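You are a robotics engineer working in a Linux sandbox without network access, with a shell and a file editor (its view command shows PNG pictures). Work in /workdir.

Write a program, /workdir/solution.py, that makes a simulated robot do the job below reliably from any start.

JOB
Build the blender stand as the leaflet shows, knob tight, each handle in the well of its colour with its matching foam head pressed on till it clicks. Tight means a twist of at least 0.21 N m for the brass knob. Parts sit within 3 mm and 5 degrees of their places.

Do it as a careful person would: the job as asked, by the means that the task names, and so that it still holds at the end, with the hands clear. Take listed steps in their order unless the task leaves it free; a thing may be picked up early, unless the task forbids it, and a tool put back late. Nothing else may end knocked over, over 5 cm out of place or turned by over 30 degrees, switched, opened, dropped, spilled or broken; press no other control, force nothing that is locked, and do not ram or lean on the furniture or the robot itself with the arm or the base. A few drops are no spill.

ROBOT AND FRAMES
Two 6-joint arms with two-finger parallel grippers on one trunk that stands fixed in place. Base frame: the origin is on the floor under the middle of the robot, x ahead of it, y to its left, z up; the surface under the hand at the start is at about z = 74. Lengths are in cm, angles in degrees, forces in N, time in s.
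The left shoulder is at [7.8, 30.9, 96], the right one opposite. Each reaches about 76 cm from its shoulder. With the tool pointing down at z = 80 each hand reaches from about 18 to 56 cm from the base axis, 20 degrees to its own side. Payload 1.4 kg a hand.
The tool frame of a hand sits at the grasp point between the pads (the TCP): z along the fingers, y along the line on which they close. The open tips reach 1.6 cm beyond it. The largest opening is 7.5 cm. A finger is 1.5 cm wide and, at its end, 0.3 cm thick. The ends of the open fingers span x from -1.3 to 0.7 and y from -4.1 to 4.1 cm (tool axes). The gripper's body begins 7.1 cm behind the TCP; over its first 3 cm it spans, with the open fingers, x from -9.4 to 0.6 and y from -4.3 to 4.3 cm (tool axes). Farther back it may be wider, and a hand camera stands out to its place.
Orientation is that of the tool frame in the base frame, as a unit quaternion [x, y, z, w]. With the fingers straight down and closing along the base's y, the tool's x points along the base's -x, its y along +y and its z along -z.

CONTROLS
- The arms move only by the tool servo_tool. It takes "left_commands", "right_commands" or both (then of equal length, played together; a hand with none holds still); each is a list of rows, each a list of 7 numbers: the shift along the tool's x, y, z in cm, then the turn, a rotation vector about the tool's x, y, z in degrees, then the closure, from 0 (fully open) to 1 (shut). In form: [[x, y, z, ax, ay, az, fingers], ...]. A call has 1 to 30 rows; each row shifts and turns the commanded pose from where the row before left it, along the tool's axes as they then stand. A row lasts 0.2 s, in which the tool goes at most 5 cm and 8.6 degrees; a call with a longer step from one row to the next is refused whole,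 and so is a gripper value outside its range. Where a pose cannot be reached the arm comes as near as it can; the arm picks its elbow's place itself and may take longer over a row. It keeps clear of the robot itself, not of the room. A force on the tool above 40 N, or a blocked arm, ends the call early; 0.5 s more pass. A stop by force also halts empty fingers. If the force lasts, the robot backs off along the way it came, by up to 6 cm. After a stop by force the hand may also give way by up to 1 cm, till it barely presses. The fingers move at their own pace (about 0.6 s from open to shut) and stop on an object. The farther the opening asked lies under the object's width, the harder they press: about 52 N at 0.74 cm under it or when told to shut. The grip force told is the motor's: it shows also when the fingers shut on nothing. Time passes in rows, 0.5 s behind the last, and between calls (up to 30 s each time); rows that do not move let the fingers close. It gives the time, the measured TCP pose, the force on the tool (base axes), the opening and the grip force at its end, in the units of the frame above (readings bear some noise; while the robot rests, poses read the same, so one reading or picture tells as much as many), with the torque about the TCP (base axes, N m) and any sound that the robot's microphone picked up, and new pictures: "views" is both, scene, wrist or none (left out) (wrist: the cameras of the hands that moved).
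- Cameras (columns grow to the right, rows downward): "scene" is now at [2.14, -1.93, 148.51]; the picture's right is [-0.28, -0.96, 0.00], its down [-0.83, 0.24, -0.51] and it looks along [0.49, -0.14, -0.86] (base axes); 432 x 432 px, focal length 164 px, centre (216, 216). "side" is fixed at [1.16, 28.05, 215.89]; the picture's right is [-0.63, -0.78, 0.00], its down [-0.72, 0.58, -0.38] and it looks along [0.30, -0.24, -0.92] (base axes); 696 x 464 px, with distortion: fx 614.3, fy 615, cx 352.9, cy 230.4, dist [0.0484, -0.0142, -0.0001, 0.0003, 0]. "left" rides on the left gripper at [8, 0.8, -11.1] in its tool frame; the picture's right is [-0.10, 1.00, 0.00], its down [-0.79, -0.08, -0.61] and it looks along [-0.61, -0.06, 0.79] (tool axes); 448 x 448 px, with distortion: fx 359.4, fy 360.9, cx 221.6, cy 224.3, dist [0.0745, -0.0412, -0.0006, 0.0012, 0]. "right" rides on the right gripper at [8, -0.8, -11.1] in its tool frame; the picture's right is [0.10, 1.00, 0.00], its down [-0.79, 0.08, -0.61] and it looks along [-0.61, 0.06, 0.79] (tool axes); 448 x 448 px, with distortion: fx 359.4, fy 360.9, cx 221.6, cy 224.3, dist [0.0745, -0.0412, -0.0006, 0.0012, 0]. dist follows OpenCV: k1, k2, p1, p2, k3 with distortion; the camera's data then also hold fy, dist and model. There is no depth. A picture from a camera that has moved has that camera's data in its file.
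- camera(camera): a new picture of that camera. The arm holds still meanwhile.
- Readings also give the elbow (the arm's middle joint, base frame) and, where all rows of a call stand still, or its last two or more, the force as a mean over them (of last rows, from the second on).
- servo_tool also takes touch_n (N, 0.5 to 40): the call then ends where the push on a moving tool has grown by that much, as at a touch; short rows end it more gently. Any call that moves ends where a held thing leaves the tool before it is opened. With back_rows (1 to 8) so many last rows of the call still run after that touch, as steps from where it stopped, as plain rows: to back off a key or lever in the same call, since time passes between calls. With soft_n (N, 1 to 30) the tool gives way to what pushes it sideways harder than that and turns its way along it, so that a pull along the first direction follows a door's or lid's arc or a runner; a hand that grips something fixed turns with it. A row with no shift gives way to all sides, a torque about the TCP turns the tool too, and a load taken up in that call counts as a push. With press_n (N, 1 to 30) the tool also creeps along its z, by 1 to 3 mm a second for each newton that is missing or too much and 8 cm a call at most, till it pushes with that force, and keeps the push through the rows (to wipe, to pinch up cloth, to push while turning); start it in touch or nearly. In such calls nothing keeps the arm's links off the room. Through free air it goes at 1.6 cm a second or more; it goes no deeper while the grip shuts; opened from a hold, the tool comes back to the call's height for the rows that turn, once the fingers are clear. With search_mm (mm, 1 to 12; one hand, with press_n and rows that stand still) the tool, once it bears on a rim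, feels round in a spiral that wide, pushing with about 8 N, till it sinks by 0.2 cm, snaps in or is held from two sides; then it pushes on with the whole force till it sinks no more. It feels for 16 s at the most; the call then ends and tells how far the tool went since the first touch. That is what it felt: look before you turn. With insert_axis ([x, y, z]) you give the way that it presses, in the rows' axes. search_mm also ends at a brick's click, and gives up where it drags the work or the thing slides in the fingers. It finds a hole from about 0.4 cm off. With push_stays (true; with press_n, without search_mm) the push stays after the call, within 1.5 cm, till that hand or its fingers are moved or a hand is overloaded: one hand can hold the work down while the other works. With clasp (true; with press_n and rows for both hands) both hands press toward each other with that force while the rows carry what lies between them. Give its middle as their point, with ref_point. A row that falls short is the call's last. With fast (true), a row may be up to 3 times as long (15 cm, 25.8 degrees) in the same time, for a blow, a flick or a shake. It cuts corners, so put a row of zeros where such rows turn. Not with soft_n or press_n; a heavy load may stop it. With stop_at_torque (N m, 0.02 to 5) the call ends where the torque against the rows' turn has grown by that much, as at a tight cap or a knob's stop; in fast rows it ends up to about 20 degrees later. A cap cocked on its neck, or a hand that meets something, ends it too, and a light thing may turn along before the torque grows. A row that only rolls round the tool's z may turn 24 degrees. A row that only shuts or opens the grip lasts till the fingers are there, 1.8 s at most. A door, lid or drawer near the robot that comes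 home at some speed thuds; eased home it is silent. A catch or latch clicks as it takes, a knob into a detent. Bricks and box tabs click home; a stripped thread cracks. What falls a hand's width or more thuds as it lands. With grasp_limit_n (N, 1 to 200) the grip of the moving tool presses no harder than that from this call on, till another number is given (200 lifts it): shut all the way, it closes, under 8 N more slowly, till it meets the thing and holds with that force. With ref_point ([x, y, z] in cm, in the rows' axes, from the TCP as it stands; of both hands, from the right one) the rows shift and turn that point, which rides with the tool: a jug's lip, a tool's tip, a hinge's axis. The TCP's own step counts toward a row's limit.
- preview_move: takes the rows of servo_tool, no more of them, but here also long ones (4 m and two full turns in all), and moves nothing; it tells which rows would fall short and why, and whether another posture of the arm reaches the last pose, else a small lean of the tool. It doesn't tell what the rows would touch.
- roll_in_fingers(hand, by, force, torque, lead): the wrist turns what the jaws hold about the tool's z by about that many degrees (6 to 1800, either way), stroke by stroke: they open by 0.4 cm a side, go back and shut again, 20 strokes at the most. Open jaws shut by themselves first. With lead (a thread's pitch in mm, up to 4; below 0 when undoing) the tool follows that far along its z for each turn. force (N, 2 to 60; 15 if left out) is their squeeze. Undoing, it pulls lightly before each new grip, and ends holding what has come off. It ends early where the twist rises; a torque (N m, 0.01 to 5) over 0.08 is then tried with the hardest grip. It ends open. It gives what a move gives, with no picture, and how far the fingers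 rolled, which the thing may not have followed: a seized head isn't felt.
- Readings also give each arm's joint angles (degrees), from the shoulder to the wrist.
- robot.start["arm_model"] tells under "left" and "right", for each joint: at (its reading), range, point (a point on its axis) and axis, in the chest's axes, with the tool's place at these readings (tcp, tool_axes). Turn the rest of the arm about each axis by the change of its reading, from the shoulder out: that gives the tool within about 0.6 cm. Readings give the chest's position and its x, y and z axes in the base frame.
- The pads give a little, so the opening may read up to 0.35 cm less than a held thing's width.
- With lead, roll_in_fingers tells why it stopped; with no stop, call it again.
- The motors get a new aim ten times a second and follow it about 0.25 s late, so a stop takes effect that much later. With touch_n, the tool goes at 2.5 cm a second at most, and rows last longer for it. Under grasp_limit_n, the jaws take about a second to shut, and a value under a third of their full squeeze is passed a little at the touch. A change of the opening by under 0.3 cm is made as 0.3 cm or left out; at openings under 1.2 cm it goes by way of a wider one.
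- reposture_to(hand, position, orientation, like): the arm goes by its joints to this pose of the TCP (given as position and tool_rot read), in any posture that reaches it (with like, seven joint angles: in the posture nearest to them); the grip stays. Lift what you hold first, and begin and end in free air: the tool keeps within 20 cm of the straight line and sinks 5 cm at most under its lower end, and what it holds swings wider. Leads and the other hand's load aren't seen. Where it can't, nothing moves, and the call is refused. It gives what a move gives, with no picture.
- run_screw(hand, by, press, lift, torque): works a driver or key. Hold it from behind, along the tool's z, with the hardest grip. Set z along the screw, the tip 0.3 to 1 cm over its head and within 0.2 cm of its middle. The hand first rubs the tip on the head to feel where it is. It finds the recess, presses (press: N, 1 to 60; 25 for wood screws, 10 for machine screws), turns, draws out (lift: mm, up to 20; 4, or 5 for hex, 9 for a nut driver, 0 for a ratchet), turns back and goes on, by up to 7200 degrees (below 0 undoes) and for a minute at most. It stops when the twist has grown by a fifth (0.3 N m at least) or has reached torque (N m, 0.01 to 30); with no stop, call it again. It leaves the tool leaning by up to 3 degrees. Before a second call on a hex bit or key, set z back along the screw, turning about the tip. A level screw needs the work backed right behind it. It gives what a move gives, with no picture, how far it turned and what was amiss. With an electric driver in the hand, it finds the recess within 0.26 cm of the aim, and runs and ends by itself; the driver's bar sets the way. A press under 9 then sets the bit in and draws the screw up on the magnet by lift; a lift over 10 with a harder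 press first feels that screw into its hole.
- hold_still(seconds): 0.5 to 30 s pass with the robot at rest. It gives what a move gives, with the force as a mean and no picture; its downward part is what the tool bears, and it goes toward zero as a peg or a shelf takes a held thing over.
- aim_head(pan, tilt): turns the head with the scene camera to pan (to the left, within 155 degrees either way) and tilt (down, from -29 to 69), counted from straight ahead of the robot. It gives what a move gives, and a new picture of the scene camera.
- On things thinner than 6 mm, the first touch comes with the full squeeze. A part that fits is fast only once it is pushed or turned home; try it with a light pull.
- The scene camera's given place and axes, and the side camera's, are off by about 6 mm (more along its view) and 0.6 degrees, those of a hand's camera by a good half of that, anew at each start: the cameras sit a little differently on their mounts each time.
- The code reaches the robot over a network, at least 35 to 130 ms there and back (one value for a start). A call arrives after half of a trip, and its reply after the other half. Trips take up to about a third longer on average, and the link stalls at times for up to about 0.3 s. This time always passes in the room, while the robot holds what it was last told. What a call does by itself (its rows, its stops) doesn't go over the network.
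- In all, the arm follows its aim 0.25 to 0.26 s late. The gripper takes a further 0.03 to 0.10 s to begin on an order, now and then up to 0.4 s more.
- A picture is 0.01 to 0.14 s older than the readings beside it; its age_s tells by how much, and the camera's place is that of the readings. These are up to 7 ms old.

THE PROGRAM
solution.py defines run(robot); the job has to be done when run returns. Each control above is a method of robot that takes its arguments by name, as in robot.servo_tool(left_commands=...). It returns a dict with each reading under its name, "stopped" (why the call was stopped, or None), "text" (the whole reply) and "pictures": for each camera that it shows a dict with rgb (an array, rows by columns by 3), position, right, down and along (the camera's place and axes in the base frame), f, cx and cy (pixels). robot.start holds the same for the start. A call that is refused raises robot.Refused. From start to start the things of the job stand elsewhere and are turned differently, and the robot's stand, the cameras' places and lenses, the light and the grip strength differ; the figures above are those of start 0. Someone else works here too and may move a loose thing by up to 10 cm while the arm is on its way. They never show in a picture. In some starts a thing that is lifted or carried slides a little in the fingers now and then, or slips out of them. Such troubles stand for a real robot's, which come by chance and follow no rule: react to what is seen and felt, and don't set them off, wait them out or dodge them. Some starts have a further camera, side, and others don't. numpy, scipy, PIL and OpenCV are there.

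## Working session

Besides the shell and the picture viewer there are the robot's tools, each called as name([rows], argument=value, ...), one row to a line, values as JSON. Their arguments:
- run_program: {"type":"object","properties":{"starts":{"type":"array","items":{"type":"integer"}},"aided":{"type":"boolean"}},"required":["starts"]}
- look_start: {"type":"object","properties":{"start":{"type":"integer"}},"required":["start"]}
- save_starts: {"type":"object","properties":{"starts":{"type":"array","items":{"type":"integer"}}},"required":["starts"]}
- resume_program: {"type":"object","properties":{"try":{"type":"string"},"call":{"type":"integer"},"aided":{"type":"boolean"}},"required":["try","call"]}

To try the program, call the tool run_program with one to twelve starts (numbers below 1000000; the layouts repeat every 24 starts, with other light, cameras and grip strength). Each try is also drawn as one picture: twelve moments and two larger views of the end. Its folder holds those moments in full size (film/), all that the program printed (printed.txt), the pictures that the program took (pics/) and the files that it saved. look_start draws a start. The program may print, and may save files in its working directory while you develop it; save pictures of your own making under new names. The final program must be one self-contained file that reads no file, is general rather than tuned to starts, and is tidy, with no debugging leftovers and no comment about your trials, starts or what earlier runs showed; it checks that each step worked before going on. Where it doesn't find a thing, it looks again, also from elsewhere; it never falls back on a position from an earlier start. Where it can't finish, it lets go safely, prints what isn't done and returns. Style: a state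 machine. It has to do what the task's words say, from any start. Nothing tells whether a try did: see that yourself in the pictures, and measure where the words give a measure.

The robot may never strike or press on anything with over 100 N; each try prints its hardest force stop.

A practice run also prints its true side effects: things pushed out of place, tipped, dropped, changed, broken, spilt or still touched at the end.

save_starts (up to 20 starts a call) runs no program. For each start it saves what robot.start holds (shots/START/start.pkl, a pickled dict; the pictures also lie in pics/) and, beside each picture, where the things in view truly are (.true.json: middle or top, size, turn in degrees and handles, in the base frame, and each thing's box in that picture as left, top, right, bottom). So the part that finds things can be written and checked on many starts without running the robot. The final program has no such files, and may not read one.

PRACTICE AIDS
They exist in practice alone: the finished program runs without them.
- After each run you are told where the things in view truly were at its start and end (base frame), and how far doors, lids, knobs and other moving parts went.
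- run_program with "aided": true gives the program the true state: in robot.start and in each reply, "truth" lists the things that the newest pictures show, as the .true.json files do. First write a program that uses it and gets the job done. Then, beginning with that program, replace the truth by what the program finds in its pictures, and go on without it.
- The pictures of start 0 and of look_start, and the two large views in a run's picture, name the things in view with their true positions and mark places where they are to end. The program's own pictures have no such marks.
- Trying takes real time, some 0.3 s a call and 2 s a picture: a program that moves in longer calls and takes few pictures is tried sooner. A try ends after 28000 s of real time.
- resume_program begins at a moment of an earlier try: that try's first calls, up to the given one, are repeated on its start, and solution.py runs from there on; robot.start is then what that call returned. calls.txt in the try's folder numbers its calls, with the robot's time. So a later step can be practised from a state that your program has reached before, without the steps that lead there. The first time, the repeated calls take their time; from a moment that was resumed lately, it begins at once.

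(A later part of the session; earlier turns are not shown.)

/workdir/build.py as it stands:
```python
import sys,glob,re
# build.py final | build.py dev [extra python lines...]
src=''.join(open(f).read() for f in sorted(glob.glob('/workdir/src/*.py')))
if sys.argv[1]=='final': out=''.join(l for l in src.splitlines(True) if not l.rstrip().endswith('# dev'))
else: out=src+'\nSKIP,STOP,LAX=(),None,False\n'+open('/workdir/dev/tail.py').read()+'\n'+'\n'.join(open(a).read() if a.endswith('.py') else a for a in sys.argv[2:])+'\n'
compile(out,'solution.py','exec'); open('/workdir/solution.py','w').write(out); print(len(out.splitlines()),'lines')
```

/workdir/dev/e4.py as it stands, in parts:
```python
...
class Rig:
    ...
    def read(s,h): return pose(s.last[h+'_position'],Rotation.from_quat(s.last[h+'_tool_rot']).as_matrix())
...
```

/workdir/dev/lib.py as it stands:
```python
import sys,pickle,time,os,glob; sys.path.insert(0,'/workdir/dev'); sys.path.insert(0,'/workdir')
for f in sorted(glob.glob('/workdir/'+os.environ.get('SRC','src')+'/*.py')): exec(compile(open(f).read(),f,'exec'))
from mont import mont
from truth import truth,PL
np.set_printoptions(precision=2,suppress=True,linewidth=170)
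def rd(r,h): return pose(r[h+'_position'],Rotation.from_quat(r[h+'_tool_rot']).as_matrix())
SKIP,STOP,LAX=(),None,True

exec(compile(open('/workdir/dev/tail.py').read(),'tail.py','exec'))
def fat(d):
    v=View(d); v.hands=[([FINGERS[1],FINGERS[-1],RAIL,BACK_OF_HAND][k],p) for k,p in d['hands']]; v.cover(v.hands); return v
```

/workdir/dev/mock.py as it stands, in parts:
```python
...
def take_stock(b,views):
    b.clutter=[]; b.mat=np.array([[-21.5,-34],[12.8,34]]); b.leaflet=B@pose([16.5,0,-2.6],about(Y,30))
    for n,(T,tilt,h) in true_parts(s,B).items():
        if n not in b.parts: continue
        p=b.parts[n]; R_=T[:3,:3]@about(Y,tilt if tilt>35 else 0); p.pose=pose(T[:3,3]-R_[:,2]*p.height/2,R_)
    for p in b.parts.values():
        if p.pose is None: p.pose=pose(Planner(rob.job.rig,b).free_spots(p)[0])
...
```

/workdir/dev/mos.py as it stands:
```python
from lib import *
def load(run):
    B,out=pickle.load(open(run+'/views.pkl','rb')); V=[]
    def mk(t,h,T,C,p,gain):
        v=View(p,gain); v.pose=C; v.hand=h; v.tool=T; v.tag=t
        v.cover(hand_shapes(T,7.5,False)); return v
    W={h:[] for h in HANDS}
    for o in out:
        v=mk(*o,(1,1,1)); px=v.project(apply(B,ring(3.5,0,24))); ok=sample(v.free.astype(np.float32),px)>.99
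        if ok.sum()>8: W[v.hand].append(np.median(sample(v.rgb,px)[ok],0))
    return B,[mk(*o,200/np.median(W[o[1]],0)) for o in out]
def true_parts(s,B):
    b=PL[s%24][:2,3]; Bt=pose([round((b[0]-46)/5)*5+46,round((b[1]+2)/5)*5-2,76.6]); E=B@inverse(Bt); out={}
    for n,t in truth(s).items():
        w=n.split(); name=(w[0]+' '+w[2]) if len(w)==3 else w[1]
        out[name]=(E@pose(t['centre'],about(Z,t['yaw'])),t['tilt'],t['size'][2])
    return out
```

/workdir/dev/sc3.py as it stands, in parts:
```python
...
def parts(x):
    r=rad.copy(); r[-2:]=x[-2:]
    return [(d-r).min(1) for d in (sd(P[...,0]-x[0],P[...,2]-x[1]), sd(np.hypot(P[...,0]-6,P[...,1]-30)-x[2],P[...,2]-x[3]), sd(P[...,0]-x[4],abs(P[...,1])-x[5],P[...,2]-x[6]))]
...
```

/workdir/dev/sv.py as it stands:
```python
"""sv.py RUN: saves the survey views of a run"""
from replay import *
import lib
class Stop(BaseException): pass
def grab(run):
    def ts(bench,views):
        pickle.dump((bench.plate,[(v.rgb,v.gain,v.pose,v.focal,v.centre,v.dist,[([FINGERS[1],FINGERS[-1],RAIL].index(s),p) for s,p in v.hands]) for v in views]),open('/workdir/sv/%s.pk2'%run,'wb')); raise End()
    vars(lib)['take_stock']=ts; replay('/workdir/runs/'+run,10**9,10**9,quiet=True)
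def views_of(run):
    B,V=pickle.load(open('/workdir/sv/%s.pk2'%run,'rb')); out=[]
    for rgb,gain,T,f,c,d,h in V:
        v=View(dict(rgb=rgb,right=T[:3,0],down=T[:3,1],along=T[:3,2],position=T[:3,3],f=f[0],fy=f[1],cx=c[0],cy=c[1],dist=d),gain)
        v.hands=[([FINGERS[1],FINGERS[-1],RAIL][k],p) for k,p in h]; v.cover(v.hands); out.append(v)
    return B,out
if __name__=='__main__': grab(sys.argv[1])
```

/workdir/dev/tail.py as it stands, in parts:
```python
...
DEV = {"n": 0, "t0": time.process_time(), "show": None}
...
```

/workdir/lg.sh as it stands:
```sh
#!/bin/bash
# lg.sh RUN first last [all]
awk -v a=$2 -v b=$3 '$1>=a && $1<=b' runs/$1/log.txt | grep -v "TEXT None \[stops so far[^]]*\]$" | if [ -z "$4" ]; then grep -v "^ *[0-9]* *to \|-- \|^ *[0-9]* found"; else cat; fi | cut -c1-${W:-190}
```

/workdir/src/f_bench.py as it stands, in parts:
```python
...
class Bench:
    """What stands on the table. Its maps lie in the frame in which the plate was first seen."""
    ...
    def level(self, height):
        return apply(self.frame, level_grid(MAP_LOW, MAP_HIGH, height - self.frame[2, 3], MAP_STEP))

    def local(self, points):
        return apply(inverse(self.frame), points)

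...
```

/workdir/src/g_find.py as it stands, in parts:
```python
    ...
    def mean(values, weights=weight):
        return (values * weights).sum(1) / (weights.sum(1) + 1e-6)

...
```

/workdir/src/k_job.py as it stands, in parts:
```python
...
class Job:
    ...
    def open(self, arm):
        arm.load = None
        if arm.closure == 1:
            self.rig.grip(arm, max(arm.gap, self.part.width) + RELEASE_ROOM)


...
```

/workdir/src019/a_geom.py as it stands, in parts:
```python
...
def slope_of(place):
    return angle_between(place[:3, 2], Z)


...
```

```bash
cd /workdir/dev && ls ../sv && cat > t40.py <<'E'
from sv import *
import lib
for run in sys.argv[1:]:
    B,views=views_of(run); b=Bench(B); t0=time.time()
    DEV['file']=open('/tmp/t40.txt','w')
    take_stock(b,views)
    cl=b.clutter[0][1]
    pts=b.level(76.5)[cl<0]
    print(run,'%.0fs'%(time.time()-t0),'racks',[np.round(b.local(p[:3,3])[:2],1).tolist() for _,p in b.racks],'cloth',None if not len(pts) else (np.round(pts.mean(0)[:2]).tolist(),len(pts)*0.16),
      'missing',[p.name for p in b.parts.values() if p.pose is None],'sloped',[(p.name,round(slope_of(p.pose))) for p in b.parts.values() if p.pose is not None and slope_of(p.pose)>30],flush=True)
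E
(timeout 500 python3 mock.py 11 2>&1 | tail -8) & (timeout 550 python3 t40.py $(ls ../sv | sed 's/.pk2//' | grep 019 | head -8) 2>&1 | tail -20); wait
```

```text
015_start13.pkl
015_start18.pkl
015_start20.pkl
015_start3.pkl
015_start7.pkl
015_start9.pkl
016_start0.pk2
016_start13.pk2
016_start18.pk2
016_start20.pk2
016_start4.pk2
016_start9.pk2
017_start15.pk2
017_start36.pk2
017_start41.pk2
017_start6.pk2
019_start48.pk2
019_start49.pk2
019_start50.pk2
019_start51.pk2
019_start52.pk2
019_start58.pk2
019_start59.pk2
019_start60.pk2
019_start62.pk2
019_start64.pk2
019_start65.pk2
019_start70.pk2
The stand is built.
sim 1806.800000000138 calls 1101 cpu 29.54883575439453
019_start48 8s racks [[-6.0, 22.8], [-15.6, 22.8]] cloth ([58.0, 42.0], 245.44) missing [] sloped [('sleeve', 86)]
019_start49 13s racks [[-15.6, 22.8], [-6.0, 22.8]] cloth ([69.0, 43.0], 260.8) missing [] sloped [('sleeve', 43)]
019_start50 13s racks [[-15.6, 22.8], [-6.0, 22.8]] cloth ([65.0, 48.0], 230.08) missing [] sloped [('sleeve', 52)]
019_start51 12s racks [[-15.6, 22.4], [-6.0, 22.4]] cloth ([65.0, 42.0], 237.6) missing [] sloped []
019_start52 12s racks [[-6.0, 22.8], [-15.6, 22.8]] cloth ([61.0, 40.0], 244.48000000000002) missing [] sloped [('teal handle', 89)]
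019_start58 9s racks [[-15.6, 22.8], [-6.0, 22.8]] cloth ([64.0, 56.0], 252.8) missing [] sloped [('red handle', 83)]
019_start59 9s racks [[-15.6, 22.8], [-6.0, 22.8]] cloth ([65.0, 47.0], 215.52) missing [] sloped [('yellow head', 173)]
019_start60 10s racks [[-6.0, 22.8], [-15.6, 22.8]] cloth ([58.0, 53.0], 245.76) missing [] sloped [('green handle', 49), ('purple head', 61)]
```

```bash
cd /workdir && rm -rf src022 && cp -r src src022 && python3 build.py dev && grep -n "^STOP\|^SKIP\|STOP *=" solution.py | head; python3 -c "import ast;ast.parse(open('solution.py').read())"; wc -l solution.py
```

```text
2558 lines
2517:SKIP,STOP,LAX=(),None,False
2558 solution.py
```

run_program(starts=[77,78,79,80,81,85,87,90,91,92,93,95])

```text
start 77: the program ran to its end; ended at 2303 s after 1225 calls; force stops 0; side effects: none; picture: runs/022_start77/film.png
truly, at the start (base frame, cm): thick spacer middle [45.7, 10.9, 76.5], turned -2.0 degrees; holed disc middle [47.4, -39.8, 76.0], turned 176.0 degrees; slim sleeve middle [52.0, 17.5, 76.8], turned 11.0 degrees; red blender handle middle [44.3, 17.4, 79.0], turned -1.0 degrees; orange blender handle middle [26.7, 18.5, 79.0], turned 92.0 degrees; yellow blender handle middle [30.3, 1.1, 79.0], turned -174.0 degrees; green blender handle middle [59.8, 3.4, 78.2], turned -122.0 degrees; teal blender handle middle [25.6, 23.6, 79.0], turned 1.0 degrees; blue blender handle middle [31.1, -4.4, 79.0], turned 143.0 degrees; purple blender handle middle [54.5, 24.1, 79.0], turned 118.0 degrees; pink blender handle middle [35.4, 21.7, 79.0], turned -41.0 degrees; brass knob middle [53.0, 8.0, 75.8], turned -90.0 degrees; red foam head middle [24.1, -11.8, 75.6], turned 112.0 degrees; orange foam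 head middle [29.0, -21.7, 75.9], turned -85.0 degrees; yellow foam head middle [29.3, -31.2, 75.9], turned 77.0 degrees; green foam head middle [24.2, 2.1, 75.7], turned 54.0 degrees
truly, at the end (base frame, cm): thick spacer middle [46.1, -7.0, 78.3], turned 0.0 degrees; holed disc middle [46.1, -7.0, 81.2], turned 179.0 degrees; slim sleeve middle [46.1, -7.0, 84.4], turned 1.0 degrees; red blender handle middle [39.9, -6.9, 80.2], turned -15.0 degrees; orange blender handle middle [41.6, -11.3, 80.2], turned 49.0 degrees; yellow blender handle middle [46.0, -13.2, 80.2], turned 151.0 degrees; green blender handle middle [50.5, -11.4, 80.2], turned -101.0 degrees; teal blender handle middle [52.3, -7.0, 80.2], turned -49.0 degrees; blue blender handle middle [50.6, -2.6, 80.2], turned 126.0 degrees; purple blender handle middle [46.1, -0.8, 80.2], turned 84.0 degrees; pink blender handle middle [41.7, -2.5, 80.2], turned -68.0 degrees; brass knob middle [46.1, -7.0, 87.4], turned -124.0 degrees; red foam head middle [39.9, -6.9, 84.9], turned -174.0 degrees; orange foam head middle [41.7, -11.3, 85.0], turned -69.0 degrees; yellow foam head middle [46.0, -13.2, 85.0], turned 145.0 degrees; green foam head middle [50.5, -11.4, 85.0], turned -46.0 degrees

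start 78: the program ran to its end; ended at 2575 s after 1409 calls; force stops 0; side effects: none; picture: runs/022_start78/film.png
truly, at the start (base frame, cm): thick spacer middle [57.9, 17.4, 76.5], turned -143.0 degrees; holed disc middle [61.9, -35.2, 76.0], turned -116.0 degrees; slim sleeve middle [36.3, 31.0, 76.8], turned -29.0 degrees; red blender handle middle [56.2, 26.3, 79.0], turned -156.0 degrees; orange blender handle middle [66.8, 26.9, 79.0], turned 89.0 degrees; yellow blender handle middle [56.0, 11.1, 79.0], turned 24.0 degrees; green blender handle middle [34.0, 5.3, 78.2], turned 151.0 degrees; teal blender handle middle [42.6, 25.4, 79.0], turned -170.0 degrees; blue blender handle middle [40.4, 8.5, 79.0], turned 35.0 degrees; purple blender handle middle [34.1, -5.0, 78.2], turned -101.0 degrees; pink blender handle middle [35.5, 24.0, 79.0], turned -153.0 degrees; brass knob middle [39.7, 3.1, 75.8], turned -172.0 degrees; red foam head middle [33.9, -29.0, 75.6], turned 156.0 degrees; orange foam head middle [48.5, -37.3, 75.5], turned 69.0 degrees; yellow foam head middle [40.1, -24.4, 75.9], turned -16.0 degrees; green foam head middle [34.1, -9.5, 75.6], turned -22.0 degrees
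truly, at the end (base frame, cm): thick spacer middle [56.0, -2.1, 78.3], turned 179.0 degrees; holed disc middle [56.0, -2.1, 81.2], turned -92.0 degrees; slim sleeve middle [56.0, -2.1, 84.4], turned -91.0 degrees; red blender handle middle [49.7, -1.9, 80.2], turned -180.0 degrees; orange blender handle middle [51.5, -6.4, 80.2], turned 50.0 degrees; yellow blender handle middle [55.8, -8.3, 80.2], turned 25.0 degrees; green blender handle middle [60.2, -6.6, 80.2], turned 144.0 degrees; teal blender handle middle [62.1, -2.2, 80.2], turned -147.0 degrees; blue blender handle middle [60.5, 2.2, 80.2], turned 21.0 degrees; purple blender handle middle [56.2, 4.1, 80.2], turned -58.0 degrees; pink blender handle middle [51.7, 2.3, 80.2], turned -172.0 degrees; brass knob middle [56.0, -2.1, 87.4], turned 102.0 degrees; red foam head middle [49.7, -1.9, 85.0], turned 145.0 degrees; orange foam head middle [51.5, -6.4, 85.1], turned 149.0 degrees; yellow foam head middle [55.9, -8.3, 85.1], turned -8.0 degrees; green foam head middle [60.2, -6.6, 85.0], turned -132.0 degrees

start 79: the program ran to its end; ended at 2402 s after 1299 calls; force stops 0; side effects: none; picture: runs/022_start79/film.png
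truly, at the start (base frame, cm): thick spacer middle [56.0, 28.7, 76.5], turned -52.0 degrees; holed disc middle [49.5, -20.5, 76.0], turned -90.0 degrees; slim sleeve middle [50.3, 27.9, 76.8], turned -104.0 degrees; red blender handle middle [34.1, 28.8, 79.0], turned 67.0 degrees; orange blender handle middle [36.9, 24.3, 79.0], turned -90.0 degrees; yellow blender handle middle [34.1, 16.8, 79.0], turned 36.0 degrees; green blender handle middle [43.2, 23.1, 79.0], turned 124.0 degrees; teal blender handle middle [45.1, 31.3, 79.0], turned -41.0 degrees; blue blender handle middle [46.1, 17.8, 79.0], turned 155.0 degrees; purple blender handle middle [29.0, 37.8, 78.2], turned 27.0 degrees; pink blender handle middle [27.5, 18.4, 79.0], turned 52.0 degrees; brass knob middle [53.0, 18.0, 75.8], turned -90.0 degrees; red foam head middle [23.8, 4.2, 75.6], turned 153.0 degrees; orange foam head middle [35.0, -31.8, 75.7], turned -176.0 degrees; yellow foam head middle [30.0, -5.3, 75.9], turned -140.0 degrees; green foam head middle [29.5, -20.7, 75.9], turned -1.0 degrees
truly, at the end (base frame, cm): thick spacer middle [46.3, 2.9, 78.3], turned -93.0 degrees; holed disc middle [46.2, 2.9, 81.2], turned -94.0 degrees; slim sleeve middle [46.2, 2.9, 84.4], turned -95.0 degrees; red blender handle middle [40.0, 3.4, 80.2], turned 32.0 degrees; orange blender handle middle [41.5, -1.1, 80.2], turned -120.0 degrees; yellow blender handle middle [45.8, -3.3, 80.2], turned 22.0 degrees; green blender handle middle [50.3, -1.7, 80.2], turned 110.0 degrees; teal blender handle middle [52.4, 2.5, 80.2], turned -70.0 degrees; blue blender handle middle [50.9, 7.0, 80.2], turned -176.0 degrees; purple blender handle middle [46.6, 9.2, 80.2], turned -51.0 degrees; pink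 blender handle middle [42.1, 7.6, 80.2], turned 45.0 degrees; brass knob middle [46.2, 2.9, 87.4], turned -132.0 degrees; red foam head middle [40.0, 3.4, 85.0], turned 140.0 degrees; orange foam head middle [41.6, -1.1, 85.0], turned -100.0 degrees; yellow foam head middle [45.8, -3.3, 85.1], turned -174.0 degrees; green foam head middle [50.3, -1.7, 85.0], turned 36.0 degrees

start 80: the program ran to its end; ended at 3035 s after 1657 calls; force stops 0; side effects: none; picture: runs/022_start80/film.png
truly, at the start (base frame, cm): thick spacer middle [73.4, 17.0, 76.5], turned -78.0 degrees; holed disc middle [69.3, -28.3, 76.0], turned 0.0 degrees; slim sleeve middle [62.9, 15.7, 76.8], turned -177.0 degrees; red blender handle middle [42.0, 25.6, 79.0], turned 67.0 degrees; orange blender handle middle [41.7, 17.2, 79.0], turned 92.0 degrees; yellow blender handle middle [52.3, 13.6, 79.0], turned -6.0 degrees; green blender handle middle [48.8, 19.9, 79.0], turned 150.0 degrees; teal blender handle middle [50.3, 29.1, 79.0], turned 64.0 degrees; blue blender handle middle [43.7, 7.3, 79.0], turned 132.0 degrees; purple blender handle middle [43.0, -8.2, 79.0], turned -121.0 degrees; pink blender handle middle [72.5, 25.4, 79.0], turned -87.0 degrees; brass knob middle [68.0, 10.9, 75.8], turned 73.0 degrees; red foam head middle [43.3, 1.3, 75.9], turned -3.0 degrees; orange foam head middle [46.1, -26.5, 75.9], turned 18.0 degrees; yellow foam head middle [57.4, -17.2, 75.9], turned 99.0 degrees; green foam head middle [55.8, -27.0, 75.9], turned -99.0 degrees
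truly, at the end (base frame, cm): thick spacer middle [61.0, -1.9, 78.3], turned -96.0 degrees; holed disc middle [61.0, -1.9, 81.2], turned -1.0 degrees; slim sleeve middle [61.0, -1.9, 84.4], turned 88.0 degrees; red blender handle middle [54.7, -1.8, 80.2], turned 37.0 degrees; orange blender handle middle [56.5, -6.2, 80.2], turned 61.0 degrees; yellow blender handle middle [60.8, -8.1, 80.2], turned -27.0 degrees; green blender handle middle [65.2, -6.4, 80.2], turned 132.0 degrees; teal blender handle middle [60.2, 12.8, 75.9], turned 52.0 degrees; blue blender handle middle [65.4, 2.4, 80.2], turned 103.0 degrees; purple blender handle middle [61.0, 4.3, 80.2], turned -103.0 degrees; pink blender handle middle [56.6, 2.5, 80.2], turned -94.0 degrees; brass knob middle [61.0, -1.9, 87.4], turned 93.0 degrees; red foam head middle [54.7, -1.8, 85.0], turned -4.0 degrees; orange foam head middle [56.4, -6.3, 85.1], turned 33.0 degrees; yellow foam head middle [60.8, -8.1, 85.0], turned 100.0 degrees; green foam head middle [65.2, -6.4, 85.0], turned -76.0 degrees

start 81: the program ran to its end; ended at 2484 s after 1304 calls; force stops 0; side effects: none; picture: runs/022_start81/film.png
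truly, at the start (base frame, cm): thick spacer middle [61.9, 27.7, 76.5], turned -92.0 degrees; holed disc middle [54.1, -22.0, 76.0], turned -38.0 degrees; slim sleeve middle [47.7, 29.2, 76.8], turned 32.0 degrees; red blender handle middle [53.0, 31.0, 79.0], turned -138.0 degrees; orange blender handle middle [31.4, 33.2, 79.0], turned -66.0 degrees; yellow blender handle middle [40.9, 17.3, 79.0], turned -14.0 degrees; green blender handle middle [38.6, 34.6, 79.0], turned 127.0 degrees; teal blender handle middle [63.2, 15.6, 79.0], turned -42.0 degrees; blue blender handle middle [50.3, 17.4, 79.0], turned 11.0 degrees; purple blender handle middle [30.2, 12.9, 79.0], turned -159.0 degrees; pink blender handle middle [52.2, 22.8, 79.0], turned 70.0 degrees; brass knob middle [55.2, 17.2, 75.8], turned 152.0 degrees; red foam head middle [29.3, -27.1, 75.7], turned -92.0 degrees; orange foam head middle [30.4, -4.6, 75.9], turned -160.0 degrees; yellow foam head middle [40.5, -9.5, 75.9], turned -90.0 degrees; green foam head middle [30.8, -14.0, 75.9], turned 170.0 degrees
truly, at the end (base frame, cm): thick spacer middle [51.1, 3.0, 78.3], turned -91.0 degrees; holed disc middle [51.1, 3.0, 81.2], turned -1.0 degrees; slim sleeve middle [51.1, 3.0, 84.4], turned -1.0 degrees; red blender handle middle [44.8, 3.1, 80.2], turned -172.0 degrees; orange blender handle middle [46.6, -1.3, 80.2], turned -113.0 degrees; yellow blender handle middle [50.9, -3.2, 80.2], turned -36.0 degrees; green blender handle middle [55.3, -1.5, 80.2], turned 69.0 degrees; teal blender handle middle [57.2, 2.9, 80.2], turned -45.0 degrees; blue blender handle middle [55.5, 7.3, 80.2], turned -24.0 degrees; purple blender handle middle [51.1, 9.3, 80.2], turned -143.0 degrees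; pink blender handle middle [46.7, 7.5, 80.3], turned 48.0 degrees; brass knob middle [51.0, 3.0, 87.4], turned 130.0 degrees; red foam head middle [44.8, 3.2, 85.0], turned -2.0 degrees; orange foam head middle [46.6, -1.3, 85.0], turned -142.0 degrees; yellow foam head middle [50.9, -3.2, 85.0], turned -92.0 degrees; green foam head middle [55.3, -1.5, 85.0], turned 154.0 degrees

start 85: the program ran to its end; ended at 2803 s after 1427 calls; force stops 0; side effects: none; picture: runs/022_start85/film.png
truly, at the start (base frame, cm): thick spacer middle [58.3, 15.2, 76.5], turned -29.0 degrees; holed disc middle [53.6, -30.8, 76.0], turned -177.0 degrees; slim sleeve middle [46.2, 17.4, 76.8], turned -96.0 degrees; red blender handle middle [51.2, 9.9, 79.0], turned 77.0 degrees; orange blender handle middle [34.2, 17.6, 79.0], turned -66.0 degrees; yellow blender handle middle [30.5, 2.2, 79.0], turned -90.0 degrees; green blender handle middle [42.1, 11.0, 79.0], turned -75.0 degrees; teal blender handle middle [25.8, 5.3, 79.0], turned 37.0 degrees; blue blender handle middle [44.9, 4.4, 79.0], turned -90.0 degrees; purple blender handle middle [34.1, 13.1, 79.0], turned -1.0 degrees; pink blender handle middle [60.0, 4.1, 78.2], turned 60.0 degrees; brass knob middle [53.0, 3.0, 75.8], turned -90.0 degrees; red foam head middle [39.4, -25.7, 75.9], turned -124.0 degrees; orange foam head middle [33.8, -35.5, 75.9], turned -166.0 degrees; yellow foam head middle [28.3, -12.7, 75.9], turned -157.0 degrees; green foam head middle [30.8, -27.7, 75.9], turned 57.0 degrees
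truly, at the end (base frame, cm): thick spacer middle [46.1, -12.0, 78.3], turned -88.0 degrees; holed disc middle [46.1, -12.0, 81.2], turned 178.0 degrees; slim sleeve middle [46.1, -12.0, 84.4], turned -91.0 degrees; red blender handle middle [39.9, -11.9, 80.3], turned 42.0 degrees; orange blender handle middle [41.6, -16.3, 80.3], turned -103.0 degrees; yellow blender handle middle [46.0, -18.2, 80.3], turned -126.0 degrees; green blender handle middle [50.4, -16.5, 80.3], turned -81.0 degrees; teal blender handle middle [52.2, -12.1, 80.3], turned 3.0 degrees; blue blender handle middle [50.5, -7.7, 80.3], turned -103.0 degrees; purple blender handle middle [46.3, -5.9, 80.3], turned 3.0 degrees; pink blender handle middle [41.8, -7.5, 80.3], turned 34.0 degrees; brass knob middle [46.1, -12.0, 87.4], turned -87.0 degrees; red foam head middle [39.5, -25.7, 75.9], turned -124.0 degrees; orange foam head middle [33.9, -35.5, 75.9], turned -166.0 degrees; yellow foam head middle [46.0, -18.2, 85.1], turned 152.0 degrees; green foam head middle [50.4, -16.5, 85.0], turned 32.0 degrees

start 87: the program ran to its end; ended at 2490 s after 1357 calls; force stops 0; side effects: none; picture: runs/022_start87/film.png
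truly, at the start (base frame, cm): thick spacer middle [56.2, 20.6, 76.5], turned 174.0 degrees; holed disc middle [59.5, -25.5, 76.0], turned -90.0 degrees; slim sleeve middle [68.3, 13.2, 76.8], turned -84.0 degrees; red blender handle middle [68.3, 27.2, 79.0], turned 166.0 degrees; orange blender handle middle [36.5, 30.5, 79.0], turned 120.0 degrees; yellow blender handle middle [45.5, 13.7, 79.0], turned 125.0 degrees; green blender handle middle [35.9, 24.5, 79.0], turned 149.0 degrees; teal blender handle middle [59.1, 27.3, 79.0], turned 136.0 degrees; blue blender handle middle [58.2, 11.1, 79.0], turned -147.0 degrees; purple blender handle middle [57.1, 15.9, 79.0], turned 139.0 degrees; pink blender handle middle [35.5, 9.8, 79.0], turned -35.0 degrees; brass knob middle [63.0, 13.0, 75.8], turned -90.0 degrees; red foam head middle [46.1, -18.6, 75.9], turned -177.0 degrees; orange foam head middle [46.3, -23.8, 75.9], turned 64.0 degrees; yellow foam head middle [42.7, -9.7, 75.9], turned -75.0 degrees; green foam head middle [37.0, -1.6, 75.9], turned 9.0 degrees
truly, at the end (base frame, cm): thick spacer middle [56.0, -2.0, 78.3], turned 178.0 degrees; holed disc middle [56.0, -2.0, 81.2], turned -92.0 degrees; slim sleeve middle [56.0, -2.1, 84.4], turned -92.0 degrees; red blender handle middle [49.7, -1.9, 80.2], turned 143.0 degrees; orange blender handle middle [51.5, -6.3, 80.2], turned 85.0 degrees; yellow blender handle middle [55.8, -8.3, 80.2], turned 103.0 degrees; green blender handle middle [60.2, -6.6, 80.2], turned 130.0 degrees; teal blender handle middle [62.1, -2.2, 80.2], turned 48.0 degrees; blue blender handle middle [60.4, 2.3, 80.2], turned -159.0 degrees; purple blender handle middle [56.1, 4.2, 80.2], turned 130.0 degrees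; pink blender handle middle [51.7, 2.4, 80.3], turned -33.0 degrees; brass knob middle [56.0, -2.1, 87.4], turned 17.0 degrees; red foam head middle [49.8, -1.9, 85.0], turned -126.0 degrees; orange foam head middle [51.6, -6.3, 85.1], turned 71.0 degrees; yellow foam head middle [55.9, -8.3, 85.1], turned -84.0 degrees; green foam head middle [60.2, -6.6, 84.9], turned -2.0 degrees

start 90: the program ran to its end; ended at 2940 s after 1624 calls; force stops 0; side effects: none; picture: runs/022_start90/film.png
truly, at the start (base frame, cm): thick spacer middle [47.4, 14.9, 76.5], turned 1.0 degrees; holed disc middle [46.4, -20.2, 76.0], turned 0.0 degrees; slim sleeve middle [58.0, 16.0, 76.8], turned 15.0 degrees; red blender handle middle [57.8, 21.0, 79.0], turned 100.0 degrees; orange blender handle middle [25.5, 29.8, 79.0], turned -84.0 degrees; yellow blender handle middle [29.3, 6.2, 79.0], turned -54.0 degrees; green blender handle middle [50.4, 27.0, 79.0], turned -128.0 degrees; teal blender handle middle [26.1, 23.8, 79.0], turned 170.0 degrees; blue blender handle middle [40.0, 12.2, 79.0], turned -90.0 degrees; purple blender handle middle [45.1, 27.0, 79.0], turned -115.0 degrees; pink blender handle middle [46.7, 19.5, 79.0], turned -31.0 degrees; brass knob middle [51.8, 12.8, 75.8], turned -178.0 degrees; red foam head middle [35.6, -32.0, 75.9], turned 32.0 degrees; orange foam head middle [24.5, -36.9, 75.6], turned -31.0 degrees; yellow foam head middle [23.8, -11.4, 75.6], turned 111.0 degrees; green foam head middle [33.1, -26.8, 75.9], turned 94.0 degrees
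truly, at the end (base frame, cm): thick spacer middle [46.0, -2.1, 78.3], turned -95.0 degrees; holed disc middle [46.0, -2.0, 81.2], turned -3.0 degrees; slim sleeve middle [46.0, -2.1, 84.4], turned -95.0 degrees; red blender handle middle [39.8, -1.7, 80.2], turned 78.0 degrees; orange blender handle middle [41.4, -6.2, 80.2], turned -70.0 degrees; yellow blender handle middle [45.6, -8.2, 80.2], turned -70.0 degrees; green blender handle middle [50.1, -6.7, 80.2], turned -161.0 degrees; teal blender handle middle [52.1, -2.4, 80.2], turned 126.0 degrees; blue blender handle middle [50.5, 2.1, 80.2], turned -111.0 degrees; purple blender handle middle [46.3, 4.1, 80.2], turned -126.0 degrees; pink blender handle middle [41.8, 2.6, 80.2], turned -55.0 degrees; brass knob middle [46.0, -2.1, 87.4], turned 139.0 degrees; red foam head middle [39.8, -1.7, 85.0], turned 110.0 degrees; orange foam head middle [41.4, -6.2, 85.0], turned 73.0 degrees; yellow foam head middle [45.7, -8.2, 85.0], turned 117.0 degrees; green foam head middle [50.1, -6.7, 85.0], turned 116.0 degrees

start 91: the program ran to its end; ended at 2432 s after 1283 calls; force stops 0; side effects: none; picture: runs/022_start91/film.png
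truly, at the start (base frame, cm): thick spacer middle [52.0, 16.2, 76.5], turned -71.0 degrees; holed disc middle [54.5, -30.5, 76.0], turned -90.0 degrees; slim sleeve middle [63.4, 13.0, 76.8], turned -73.0 degrees; red blender handle middle [42.3, 17.5, 79.0], turned 101.0 degrees; orange blender handle middle [41.7, 22.1, 79.0], turned -157.0 degrees; yellow blender handle middle [34.1, -3.2, 79.0], turned -29.0 degrees; green blender handle middle [52.3, 10.6, 79.0], turned 102.0 degrees; teal blender handle middle [28.2, 28.4, 78.2], turned -116.0 degrees; blue blender handle middle [41.2, 7.8, 79.0], turned 99.0 degrees; purple blender handle middle [31.1, 17.4, 79.0], turned 180.0 degrees; pink blender handle middle [51.8, 20.6, 79.0], turned -177.0 degrees; brass knob middle [58.0, 8.0, 75.8], turned -90.0 degrees; red foam head middle [35.2, -16.1, 75.9], turned 109.0 degrees; orange foam head middle [36.9, -31.2, 75.9], turned 135.0 degrees; yellow foam head middle [43.9, -41.8, 75.7], turned 175.0 degrees; green foam head middle [30.3, -23.6, 75.9], turned -79.0 degrees
truly, at the end (base frame, cm): thick spacer middle [51.2, -7.0, 78.3], turned 179.0 degrees; holed disc middle [51.1, -7.0, 81.2], turned -91.0 degrees; slim sleeve middle [51.1, -7.0, 84.4], turned -91.0 degrees; red blender handle middle [44.8, -6.9, 80.2], turned 80.0 degrees; orange blender handle middle [46.7, -11.3, 80.2], turned -170.0 degrees; yellow blender handle middle [51.0, -13.2, 80.2], turned -59.0 degrees; green blender handle middle [55.4, -11.4, 80.2], turned 102.0 degrees; teal blender handle middle [57.3, -7.0, 80.2], turned -95.0 degrees; blue blender handle middle [55.5, -2.7, 80.2], turned 77.0 degrees; purple blender handle middle [51.1, -0.8, 80.2], turned 168.0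 degrees; pink blender handle middle [46.8, -2.5, 80.2], turned 149.0 degrees; brass knob middle [51.1, -7.0, 87.4], turned -149.0 degrees; red foam head middle [44.9, -6.9, 85.0], turned 103.0 degrees; orange foam head middle [46.7, -11.3, 85.1], turned 154.0 degrees; yellow foam head middle [51.1, -13.2, 85.1], turned -113.0 degrees; green foam head middle [55.4, -11.4, 85.0], turned -99.0 degrees

start 92: the program ran to its end; ended at 2481 s after 1313 calls; force stops 0; side effects: none; picture: runs/022_start92/film.png
truly, at the start (base frame, cm): thick spacer middle [59.8, 34.9, 76.5], turned -53.0 degrees; holed disc middle [54.5, -20.5, 76.0], turned -90.0 degrees; slim sleeve middle [60.4, 25.0, 76.8], turned 93.0 degrees; red blender handle middle [38.1, 32.2, 79.0], turned 86.0 degrees; orange blender handle middle [40.2, 28.1, 79.0], turned -8.0 degrees; yellow blender handle middle [35.1, 7.0, 79.0], turned -118.0 degrees; green blender handle middle [48.3, 22.5, 79.0], turned -104.0 degrees; teal blender handle middle [32.4, 25.0, 79.0], turned -5.0 degrees; blue blender handle middle [36.3, 13.1, 79.0], turned -99.0 degrees; purple blender handle middle [38.2, -7.3, 79.0], turned -47.0 degrees; pink blender handle middle [53.4, 23.8, 79.0], turned 176.0 degrees; brass knob middle [54.8, 17.2, 75.8], turned 22.0 degrees; red foam head middle [31.9, -15.9, 75.9], turned -9.0 degrees; orange foam head middle [43.8, -32.0, 75.6], turned -97.0 degrees; yellow foam head middle [29.1, -22.7, 75.6], turned -99.0 degrees; green foam head middle [30.2, -7.3, 75.9], turned -60.0 degrees
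truly, at the end (base frame, cm): thick spacer middle [51.1, 3.1, 78.3], turned -93.0 degrees; holed disc middle [51.1, 3.1, 81.2], turned -91.0 degrees; slim sleeve middle [51.1, 3.1, 84.4], turned 88.0 degrees; red blender handle middle [44.9, 3.2, 80.2], turned 55.0 degrees; orange blender handle middle [46.6, -1.2, 80.2], turned -12.0 degrees; yellow blender handle middle [50.9, -3.1, 80.2], turned -123.0 degrees; green blender handle middle [55.3, -1.4, 80.2], turned -114.0 degrees; teal blender handle middle [57.3, 3.0, 80.2], turned 106.0 degrees; blue blender handle middle [55.5, 7.4, 80.2], turned -124.0 degrees; purple blender handle middle [51.2, 9.3, 80.2], turned 103.0 degrees; pink blender handle middle [46.8, 7.5, 80.2], turned 150.0 degrees; brass knob middle [51.1, 3.1, 87.4], turned 39.0 degrees; red foam head middle [44.9, 3.2, 85.1], turned 4.0 degrees; orange foam head middle [46.6, -1.2, 85.0], turned -9.0 degrees; yellow foam head middle [50.9, -3.1, 85.0], turned 21.0 degrees; green foam head middle [55.3, -1.4, 85.0], turned -89.0 degrees

start 93: the program ran to its end; ended at 2616 s after 1405 calls; force stops 0; side effects: none; picture: runs/022_start93/film.png
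truly, at the start (base frame, cm): thick spacer middle [58.8, -0.5, 76.5], turned -75.0 degrees; holed disc middle [49.5, -30.5, 76.0], turned -90.0 degrees; slim sleeve middle [25.4, 5.6, 76.8], turned -106.0 degrees; red blender handle middle [46.7, 15.4, 79.0], turned 4.0 degrees; orange blender handle middle [27.8, 11.1, 79.0], turned 117.0 degrees; yellow blender handle middle [30.1, 0.6, 79.0], turned -93.0 degrees; green blender handle middle [29.2, -14.9, 79.0], turned -57.0 degrees; teal blender handle middle [25.9, 16.3, 79.0], turned -70.0 degrees; blue blender handle middle [33.6, 9.0, 79.0], turned 50.0 degrees; purple blender handle middle [58.5, 15.0, 79.0], turned 104.0 degrees; pink blender handle middle [33.7, 14.4, 79.0], turned -79.0 degrees; brass knob middle [29.7, -3.7, 75.8], turned 171.0 degrees; red foam head middle [34.0, -24.2, 75.9], turned -4.0 degrees; orange foam head middle [24.2, -27.3, 75.7], turned -12.0 degrees; yellow foam head middle [35.3, -33.5, 75.9], turned -39.0 degrees; green foam head middle [23.8, -12.8, 75.6], turned -120.0 degrees
truly, at the end (base frame, cm): thick spacer middle [46.2, -7.1, 78.3], turned -92.0 degrees; holed disc middle [46.1, -7.1, 81.2], turned -93.0 degrees; slim sleeve middle [46.1, -7.1, 84.4], turned 177.0 degrees; red blender handle middle [39.9, -6.9, 80.3], turned -7.0 degrees; orange blender handle middle [41.5, -11.3, 80.2], turned 87.0 degrees; yellow blender handle middle [45.9, -13.3, 80.2], turned -120.0 degrees; green blender handle middle [50.3, -11.7, 80.2], turned -94.0 degrees; teal blender handle middle [52.3, -7.4, 80.2], turned -118.0 degrees; blue blender handle middle [50.6, -2.9, 80.2], turned 9.0 degrees; purple blender handle middle [46.3, -1.0, 80.2], turned 81.0 degrees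; pink blender handle middle [41.9, -2.6, 80.2], turned -91.0 degrees; brass knob middle [46.1, -7.1, 87.4], turned 123.0 degrees; red foam head middle [39.9, -6.8, 85.0], turned 52.0 degrees; orange foam head middle [41.6, -11.3, 85.0], turned 112.0 degrees; yellow foam head middle [45.9, -13.3, 85.1], turned 10.0 degrees; green foam head middle [50.3, -11.7, 85.1], turned -78.0 degrees

start 95: the program ran to its end; ended at 2439 s after 1287 calls; force stops 0; side effects: none; picture: runs/022_start95/film.png
truly, at the start (base frame, cm): thick spacer middle [51.1, 10.1, 76.5], turned 49.0 degrees; holed disc middle [49.5, -30.5, 76.0], turned -90.0 degrees; slim sleeve middle [58.2, 11.0, 76.8], turned -168.0 degrees; red blender handle middle [27.7, -4.0, 79.0], turned 0.0 degrees; orange blender handle middle [25.2, 16.1, 79.0], turned -110.0 degrees; yellow blender handle middle [31.6, 0.7, 79.0], turned 30.0 degrees; green blender handle middle [59.9, 1.2, 78.2], turned 177.0 degrees; teal blender handle middle [25.9, 1.1, 79.0], turned 177.0 degrees; blue blender handle middle [42.2, 7.5, 79.0], turned -5.0 degrees; purple blender handle middle [25.7, 9.9, 79.0], turned 42.0 degrees; pink blender handle middle [44.2, 18.7, 79.0], turned 156.0 degrees; brass knob middle [36.7, 8.2, 75.8], turned -63.0 degrees; red foam head middle [34.3, -40.9, 75.9], turned 156.0 degrees; orange foam head middle [27.9, -12.3, 75.9], turned -56.0 degrees; yellow foam head middle [34.2, -20.1, 75.9], turned -75.0 degrees; green foam head middle [29.0, -25.5, 75.9], turned -90.0 degrees
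truly, at the end (base frame, cm): thick spacer middle [46.1, -6.8, 78.3], turned 5.0 degrees; holed disc middle [46.1, -6.8, 81.2], turned -89.0 degrees; slim sleeve middle [46.1, -6.9, 84.4], turned 180.0 degrees; red blender handle middle [39.9, -6.9, 80.2], turned -30.0 degrees; orange blender handle middle [41.7, -11.2, 80.2], turned 144.0 degrees; yellow blender handle middle [46.1, -13.0, 80.2], turned -8.0 degrees; green blender handle middle [50.5, -11.2, 80.2], turned -154.0 degrees; teal blender handle middle [52.2, -6.8, 80.2], turned 147.0 degrees; blue blender handle middle [50.4, -2.3, 80.2], turned -32.0 degrees; purple blender handle middle [45.9, -0.6, 80.2], turned 31.0 degrees; pink blender handle middle [41.6, -2.5, 80.2], turned 132.0 degrees; brass knob middle [46.1, -6.8, 87.4], turned -122.0 degrees; red foam head middle [39.9, -6.9, 85.0], turned -116.0 degrees; orange foam head middle [41.7, -11.3, 85.0], turned -38.0 degrees; yellow foam head middle [46.1, -13.0, 85.1], turned -83.0 degrees; green foam head middle [50.5, -11.2, 85.0], turned -121.0 degrees
```

```bash
cd /workdir && for r in runs/022_*; do echo "== $r"; grep -h "PRINT\|CRASH" $r/log.txt | cut -c1-200; done
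```

```text
== runs/022_start77
1225 PRINT The stand is built.
== runs/022_start78
 533 PRINT Trouble: the teal handle or the stand has shifted.
1409 PRINT The stand is built.
== runs/022_start79
 127 PRINT Trouble: the right arm was stopped (stopped in row 6 (right hand): the held thing left the tool; the commanded pose is now the measured one).
1299 PRINT The stand is built.
== runs/022_start80
 960 PRINT Trouble: the teal head or the stand has shifted.
 986 PRINT Trouble: the teal head isn't in the hand as it should be.
1011 PRINT Trouble: the blue head isn't where it was.
1141 PRINT Trouble: the purple head isn't in the hand as it should be.
1657 PRINT Not done: teal handle, teal head.
== runs/022_start81
1304 PRINT The stand is built.
== runs/022_start85
 544 PRINT Trouble: the green handle isn't in its place.
 586 PRINT Trouble: the green handle isn't in its place.
1215 PRINT Trouble: the purple head isn't in its place.
1278 PRINT Trouble: the purple handle is nowhere to be seen.
1326 PRINT Trouble: the purple handle is nowhere to be seen.
1374 PRINT Trouble: the purple handle is nowhere to be seen.
1426 PRINT Trouble: the purple handle is nowhere to be seen.
1427 PRINT Not done: purple handle, purple head, pink head, red head, orange head.
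== runs/022_start87
1357 PRINT The stand is built.
== runs/022_start90
 737 PRINT Trouble: the teal handle or the stand has shifted.
 746 PRINT Trouble: the teal handle or the stand has shifted.
1161 PRINT Trouble: the teal handle or the stand has shifted.
1624 PRINT The stand is built.
== runs/022_start91
1283 PRINT The stand is built.
== runs/022_start92
 632 PRINT Trouble: the green handle isn't in its place.
1313 PRINT The stand is built.
== runs/022_start93
1033 PRINT Trouble: the blue head isn't in its place.
1405 PRINT The stand is built.
== runs/022_start95
 812 PRINT Trouble: the orange handle isn't in its place.
1287 PRINT The stand is built.
```

```bash
cd /workdir && W=220 ./lg.sh 022_start80 915 1030
```

```text
 935 check red handle [0.06 0.03 -0.11] slope 0.90 yaw -24.75 share 0.76 94 sz 0.01 [0.10 0.10]
 940 inspect teal head [40.18 -20.00 75.07] slope 9.87 yaw -3.32 share 0.75 135 like 0.90 [8.71 8.71 8.75 9.87 38.80 140.99 162.99] [1.63 1.63 1.63 1.64 1.51 1.16 1.18]
 940 pick right cost 10.94 angles [29.40 29.79 154.53 -53.37 34.72 34.42] tilt 57.40
 943 hover [-0.08 0.22 -0.21] share 0.88 80
 949 grasp: miss [0.05 0.02 0.04 -0.11 0.07 -0.16] gap 2.58 of 2.79 force [-0.56 0.05 3.40] moved [0.00 0.02 -0.01 -0.04 -0.01 0.05] sag [-0.25 0.51 -0.23 -0.34 0.09 -0.20]
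 951 held [-0.09 0.00 -0.06 -1.39 3.58 0.12] share 0.82 31 gap 2.58
 951 put True [66.82 -2.60 83.94] slope 0.00 angles [28.00 62.12 52.06 15.01 18.60 17.57] tilt 53.21
 952 observer -66.30 [-13.29 23.03 4.69]
 956   handle [0.09 0.07 -0.15 0.61 0.58] 0.96 47
 956   slid? [-0.17 0.04 0.25 -2.10 -7.71 -0.33] 0.00 0 was 0.00 0
 956   slid? [-0.05 -0.32 -0.12 -0.79 0.95 0.03] 0.93 27 was 0.00 0
 956   sight: change [-0.05 -0.32 -0.12 -0.79 0.95 0.03] share 0.93 27 at [-0.28 -0.25 1.81 -0.92 1.42 0.31] [0.10 0.10]
 960   handle [0.09 0.07 -0.14 0.50 0.87] 1.00 38
 960   sight: change [0.01 -0.22 -0.05 -2.27 2.31 0.53] share 0.86 43 at [-0.12 -0.31 0.71 -2.21 2.41 0.40] [0.10 0.10]
 960 PRINT Trouble: the teal head or the stand has shifted.
 962 held [0.07 0.38 0.18 -0.13 0.12 0.15] share 0.80 12 gap 2.58
 962 put True [66.82 -2.60 83.94] slope 0.00 angles [27.62 58.92 60.31 6.80 17.30 19.91] tilt 55.84
 964 observer -64.53 [-13.04 22.59 6.99]
 968   handle [0.08 0.08 -0.14 0.32 0.11] 0.87 40
 968   sight: change [-0.10 -0.14 0.04 -1.09 -0.92 -0.20] share 0.95 36 at [-0.08 -0.22 2.57 -0.89 -1.34 -0.21] [0.10 0.10]
 974   handle [0.08 0.08 -0.14 0.59 0.41] 0.93 39
 974   sight: change [0.03 -0.23 -0.08 0.98 1.21 0.08] share 0.90 37 at [0.03 -0.24 1.10 1.06 1.12 -0.14] [0.10 0.10]
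 982    press 4 [0.26 -0.14 0.00 -0.40 -1.14 -0.43] F [3.63 2.01 8.60] gap 2.58 rise 0.15
 983    press 8 [0.19 -0.11 -0.22 -0.46 -0.38 -0.35] F [-8.86 -4.67 10.39] gap 2.58 rise -0.04
 984    press 12 [0.13 0.02 -0.38 -0.32 -0.27 -0.33] F [-3.93 -2.29 13.97] gap 2.58 rise -0.11
 985   stand sought 0.47 64 [1.00 3.46] [[0.15 20 [3.55 -10.59 0.01 -0.00 -0.00 3.24]]]
 985   handle [0.09 0.08 -0.09 -0.36 1.68] 0.64 7
 985   slid? [1.25 -0.33 -0.12 -10.70 -38.27 -4.57] 0.00 0 was 0.00 0
 985   slid? [0.83 -0.16 -0.63 -6.42 -22.96 -2.74] 0.00 0 was 0.00 0
 986 PRINT Trouble: the teal head isn't in the hand as it should be.
 987 put False [47.54 5.32 74.93] slope 5.00 angles [38.97 46.50 106.07 -23.54 -4.48 4.79] tilt 51.12
1006 inspect blue head [47.99 -16.29 74.80] slope 0.00 yaw 0.00 share 0.77 110 like 0.90 [0.00 0.00 0.00 43.19 67.76 141.75 163.37] [1.67 1.66 1.68 1.53 1.37 1.12 1.12]
1006 pick left cost 3.93 angles [-47.40 62.58 68.49 3.96 1.84 1.84] tilt 45.00
1011 hover [0.00 0.00 0.00] share 0.00 0
1011 PRINT Trouble: the blue head isn't where it was.
1016 inspect blue head [46.39 -17.07 75.97] slope 44.99 yaw 0.00 share 0.10 12 like 0.00 [0.00 0.00 0.00 44.99 72.24 138.52 175.25] [0.08 0.08 0.08 0.10 0.06 0.08 0.08]
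1022 seek 0.82 [46.77 -8.57 74.88] 0.00
1026 inspect blue head [46.80 -8.30 74.95] slope 7.20 yaw -0.30 share 0.80 117 like 0.89 [7.20 0.00 0.00 0.00 39.78 128.56 161.92] [1.69 1.65 1.66 1.67 1.53 1.02 1.13]
1029   stand moved [0.20 0.31 -0.00 0.00 -0.00 1.42] 0.87 83
1029 check blue handle [0.02 -0.01 -0.14] slope 0.18 yaw -25.15 share 0.90 28 sz 0.07 [0.10]
1029 pick left cost 4.78 angles [-43.28 49.40 95.61 -10.47 3.33 13.39] tilt 45.55
```

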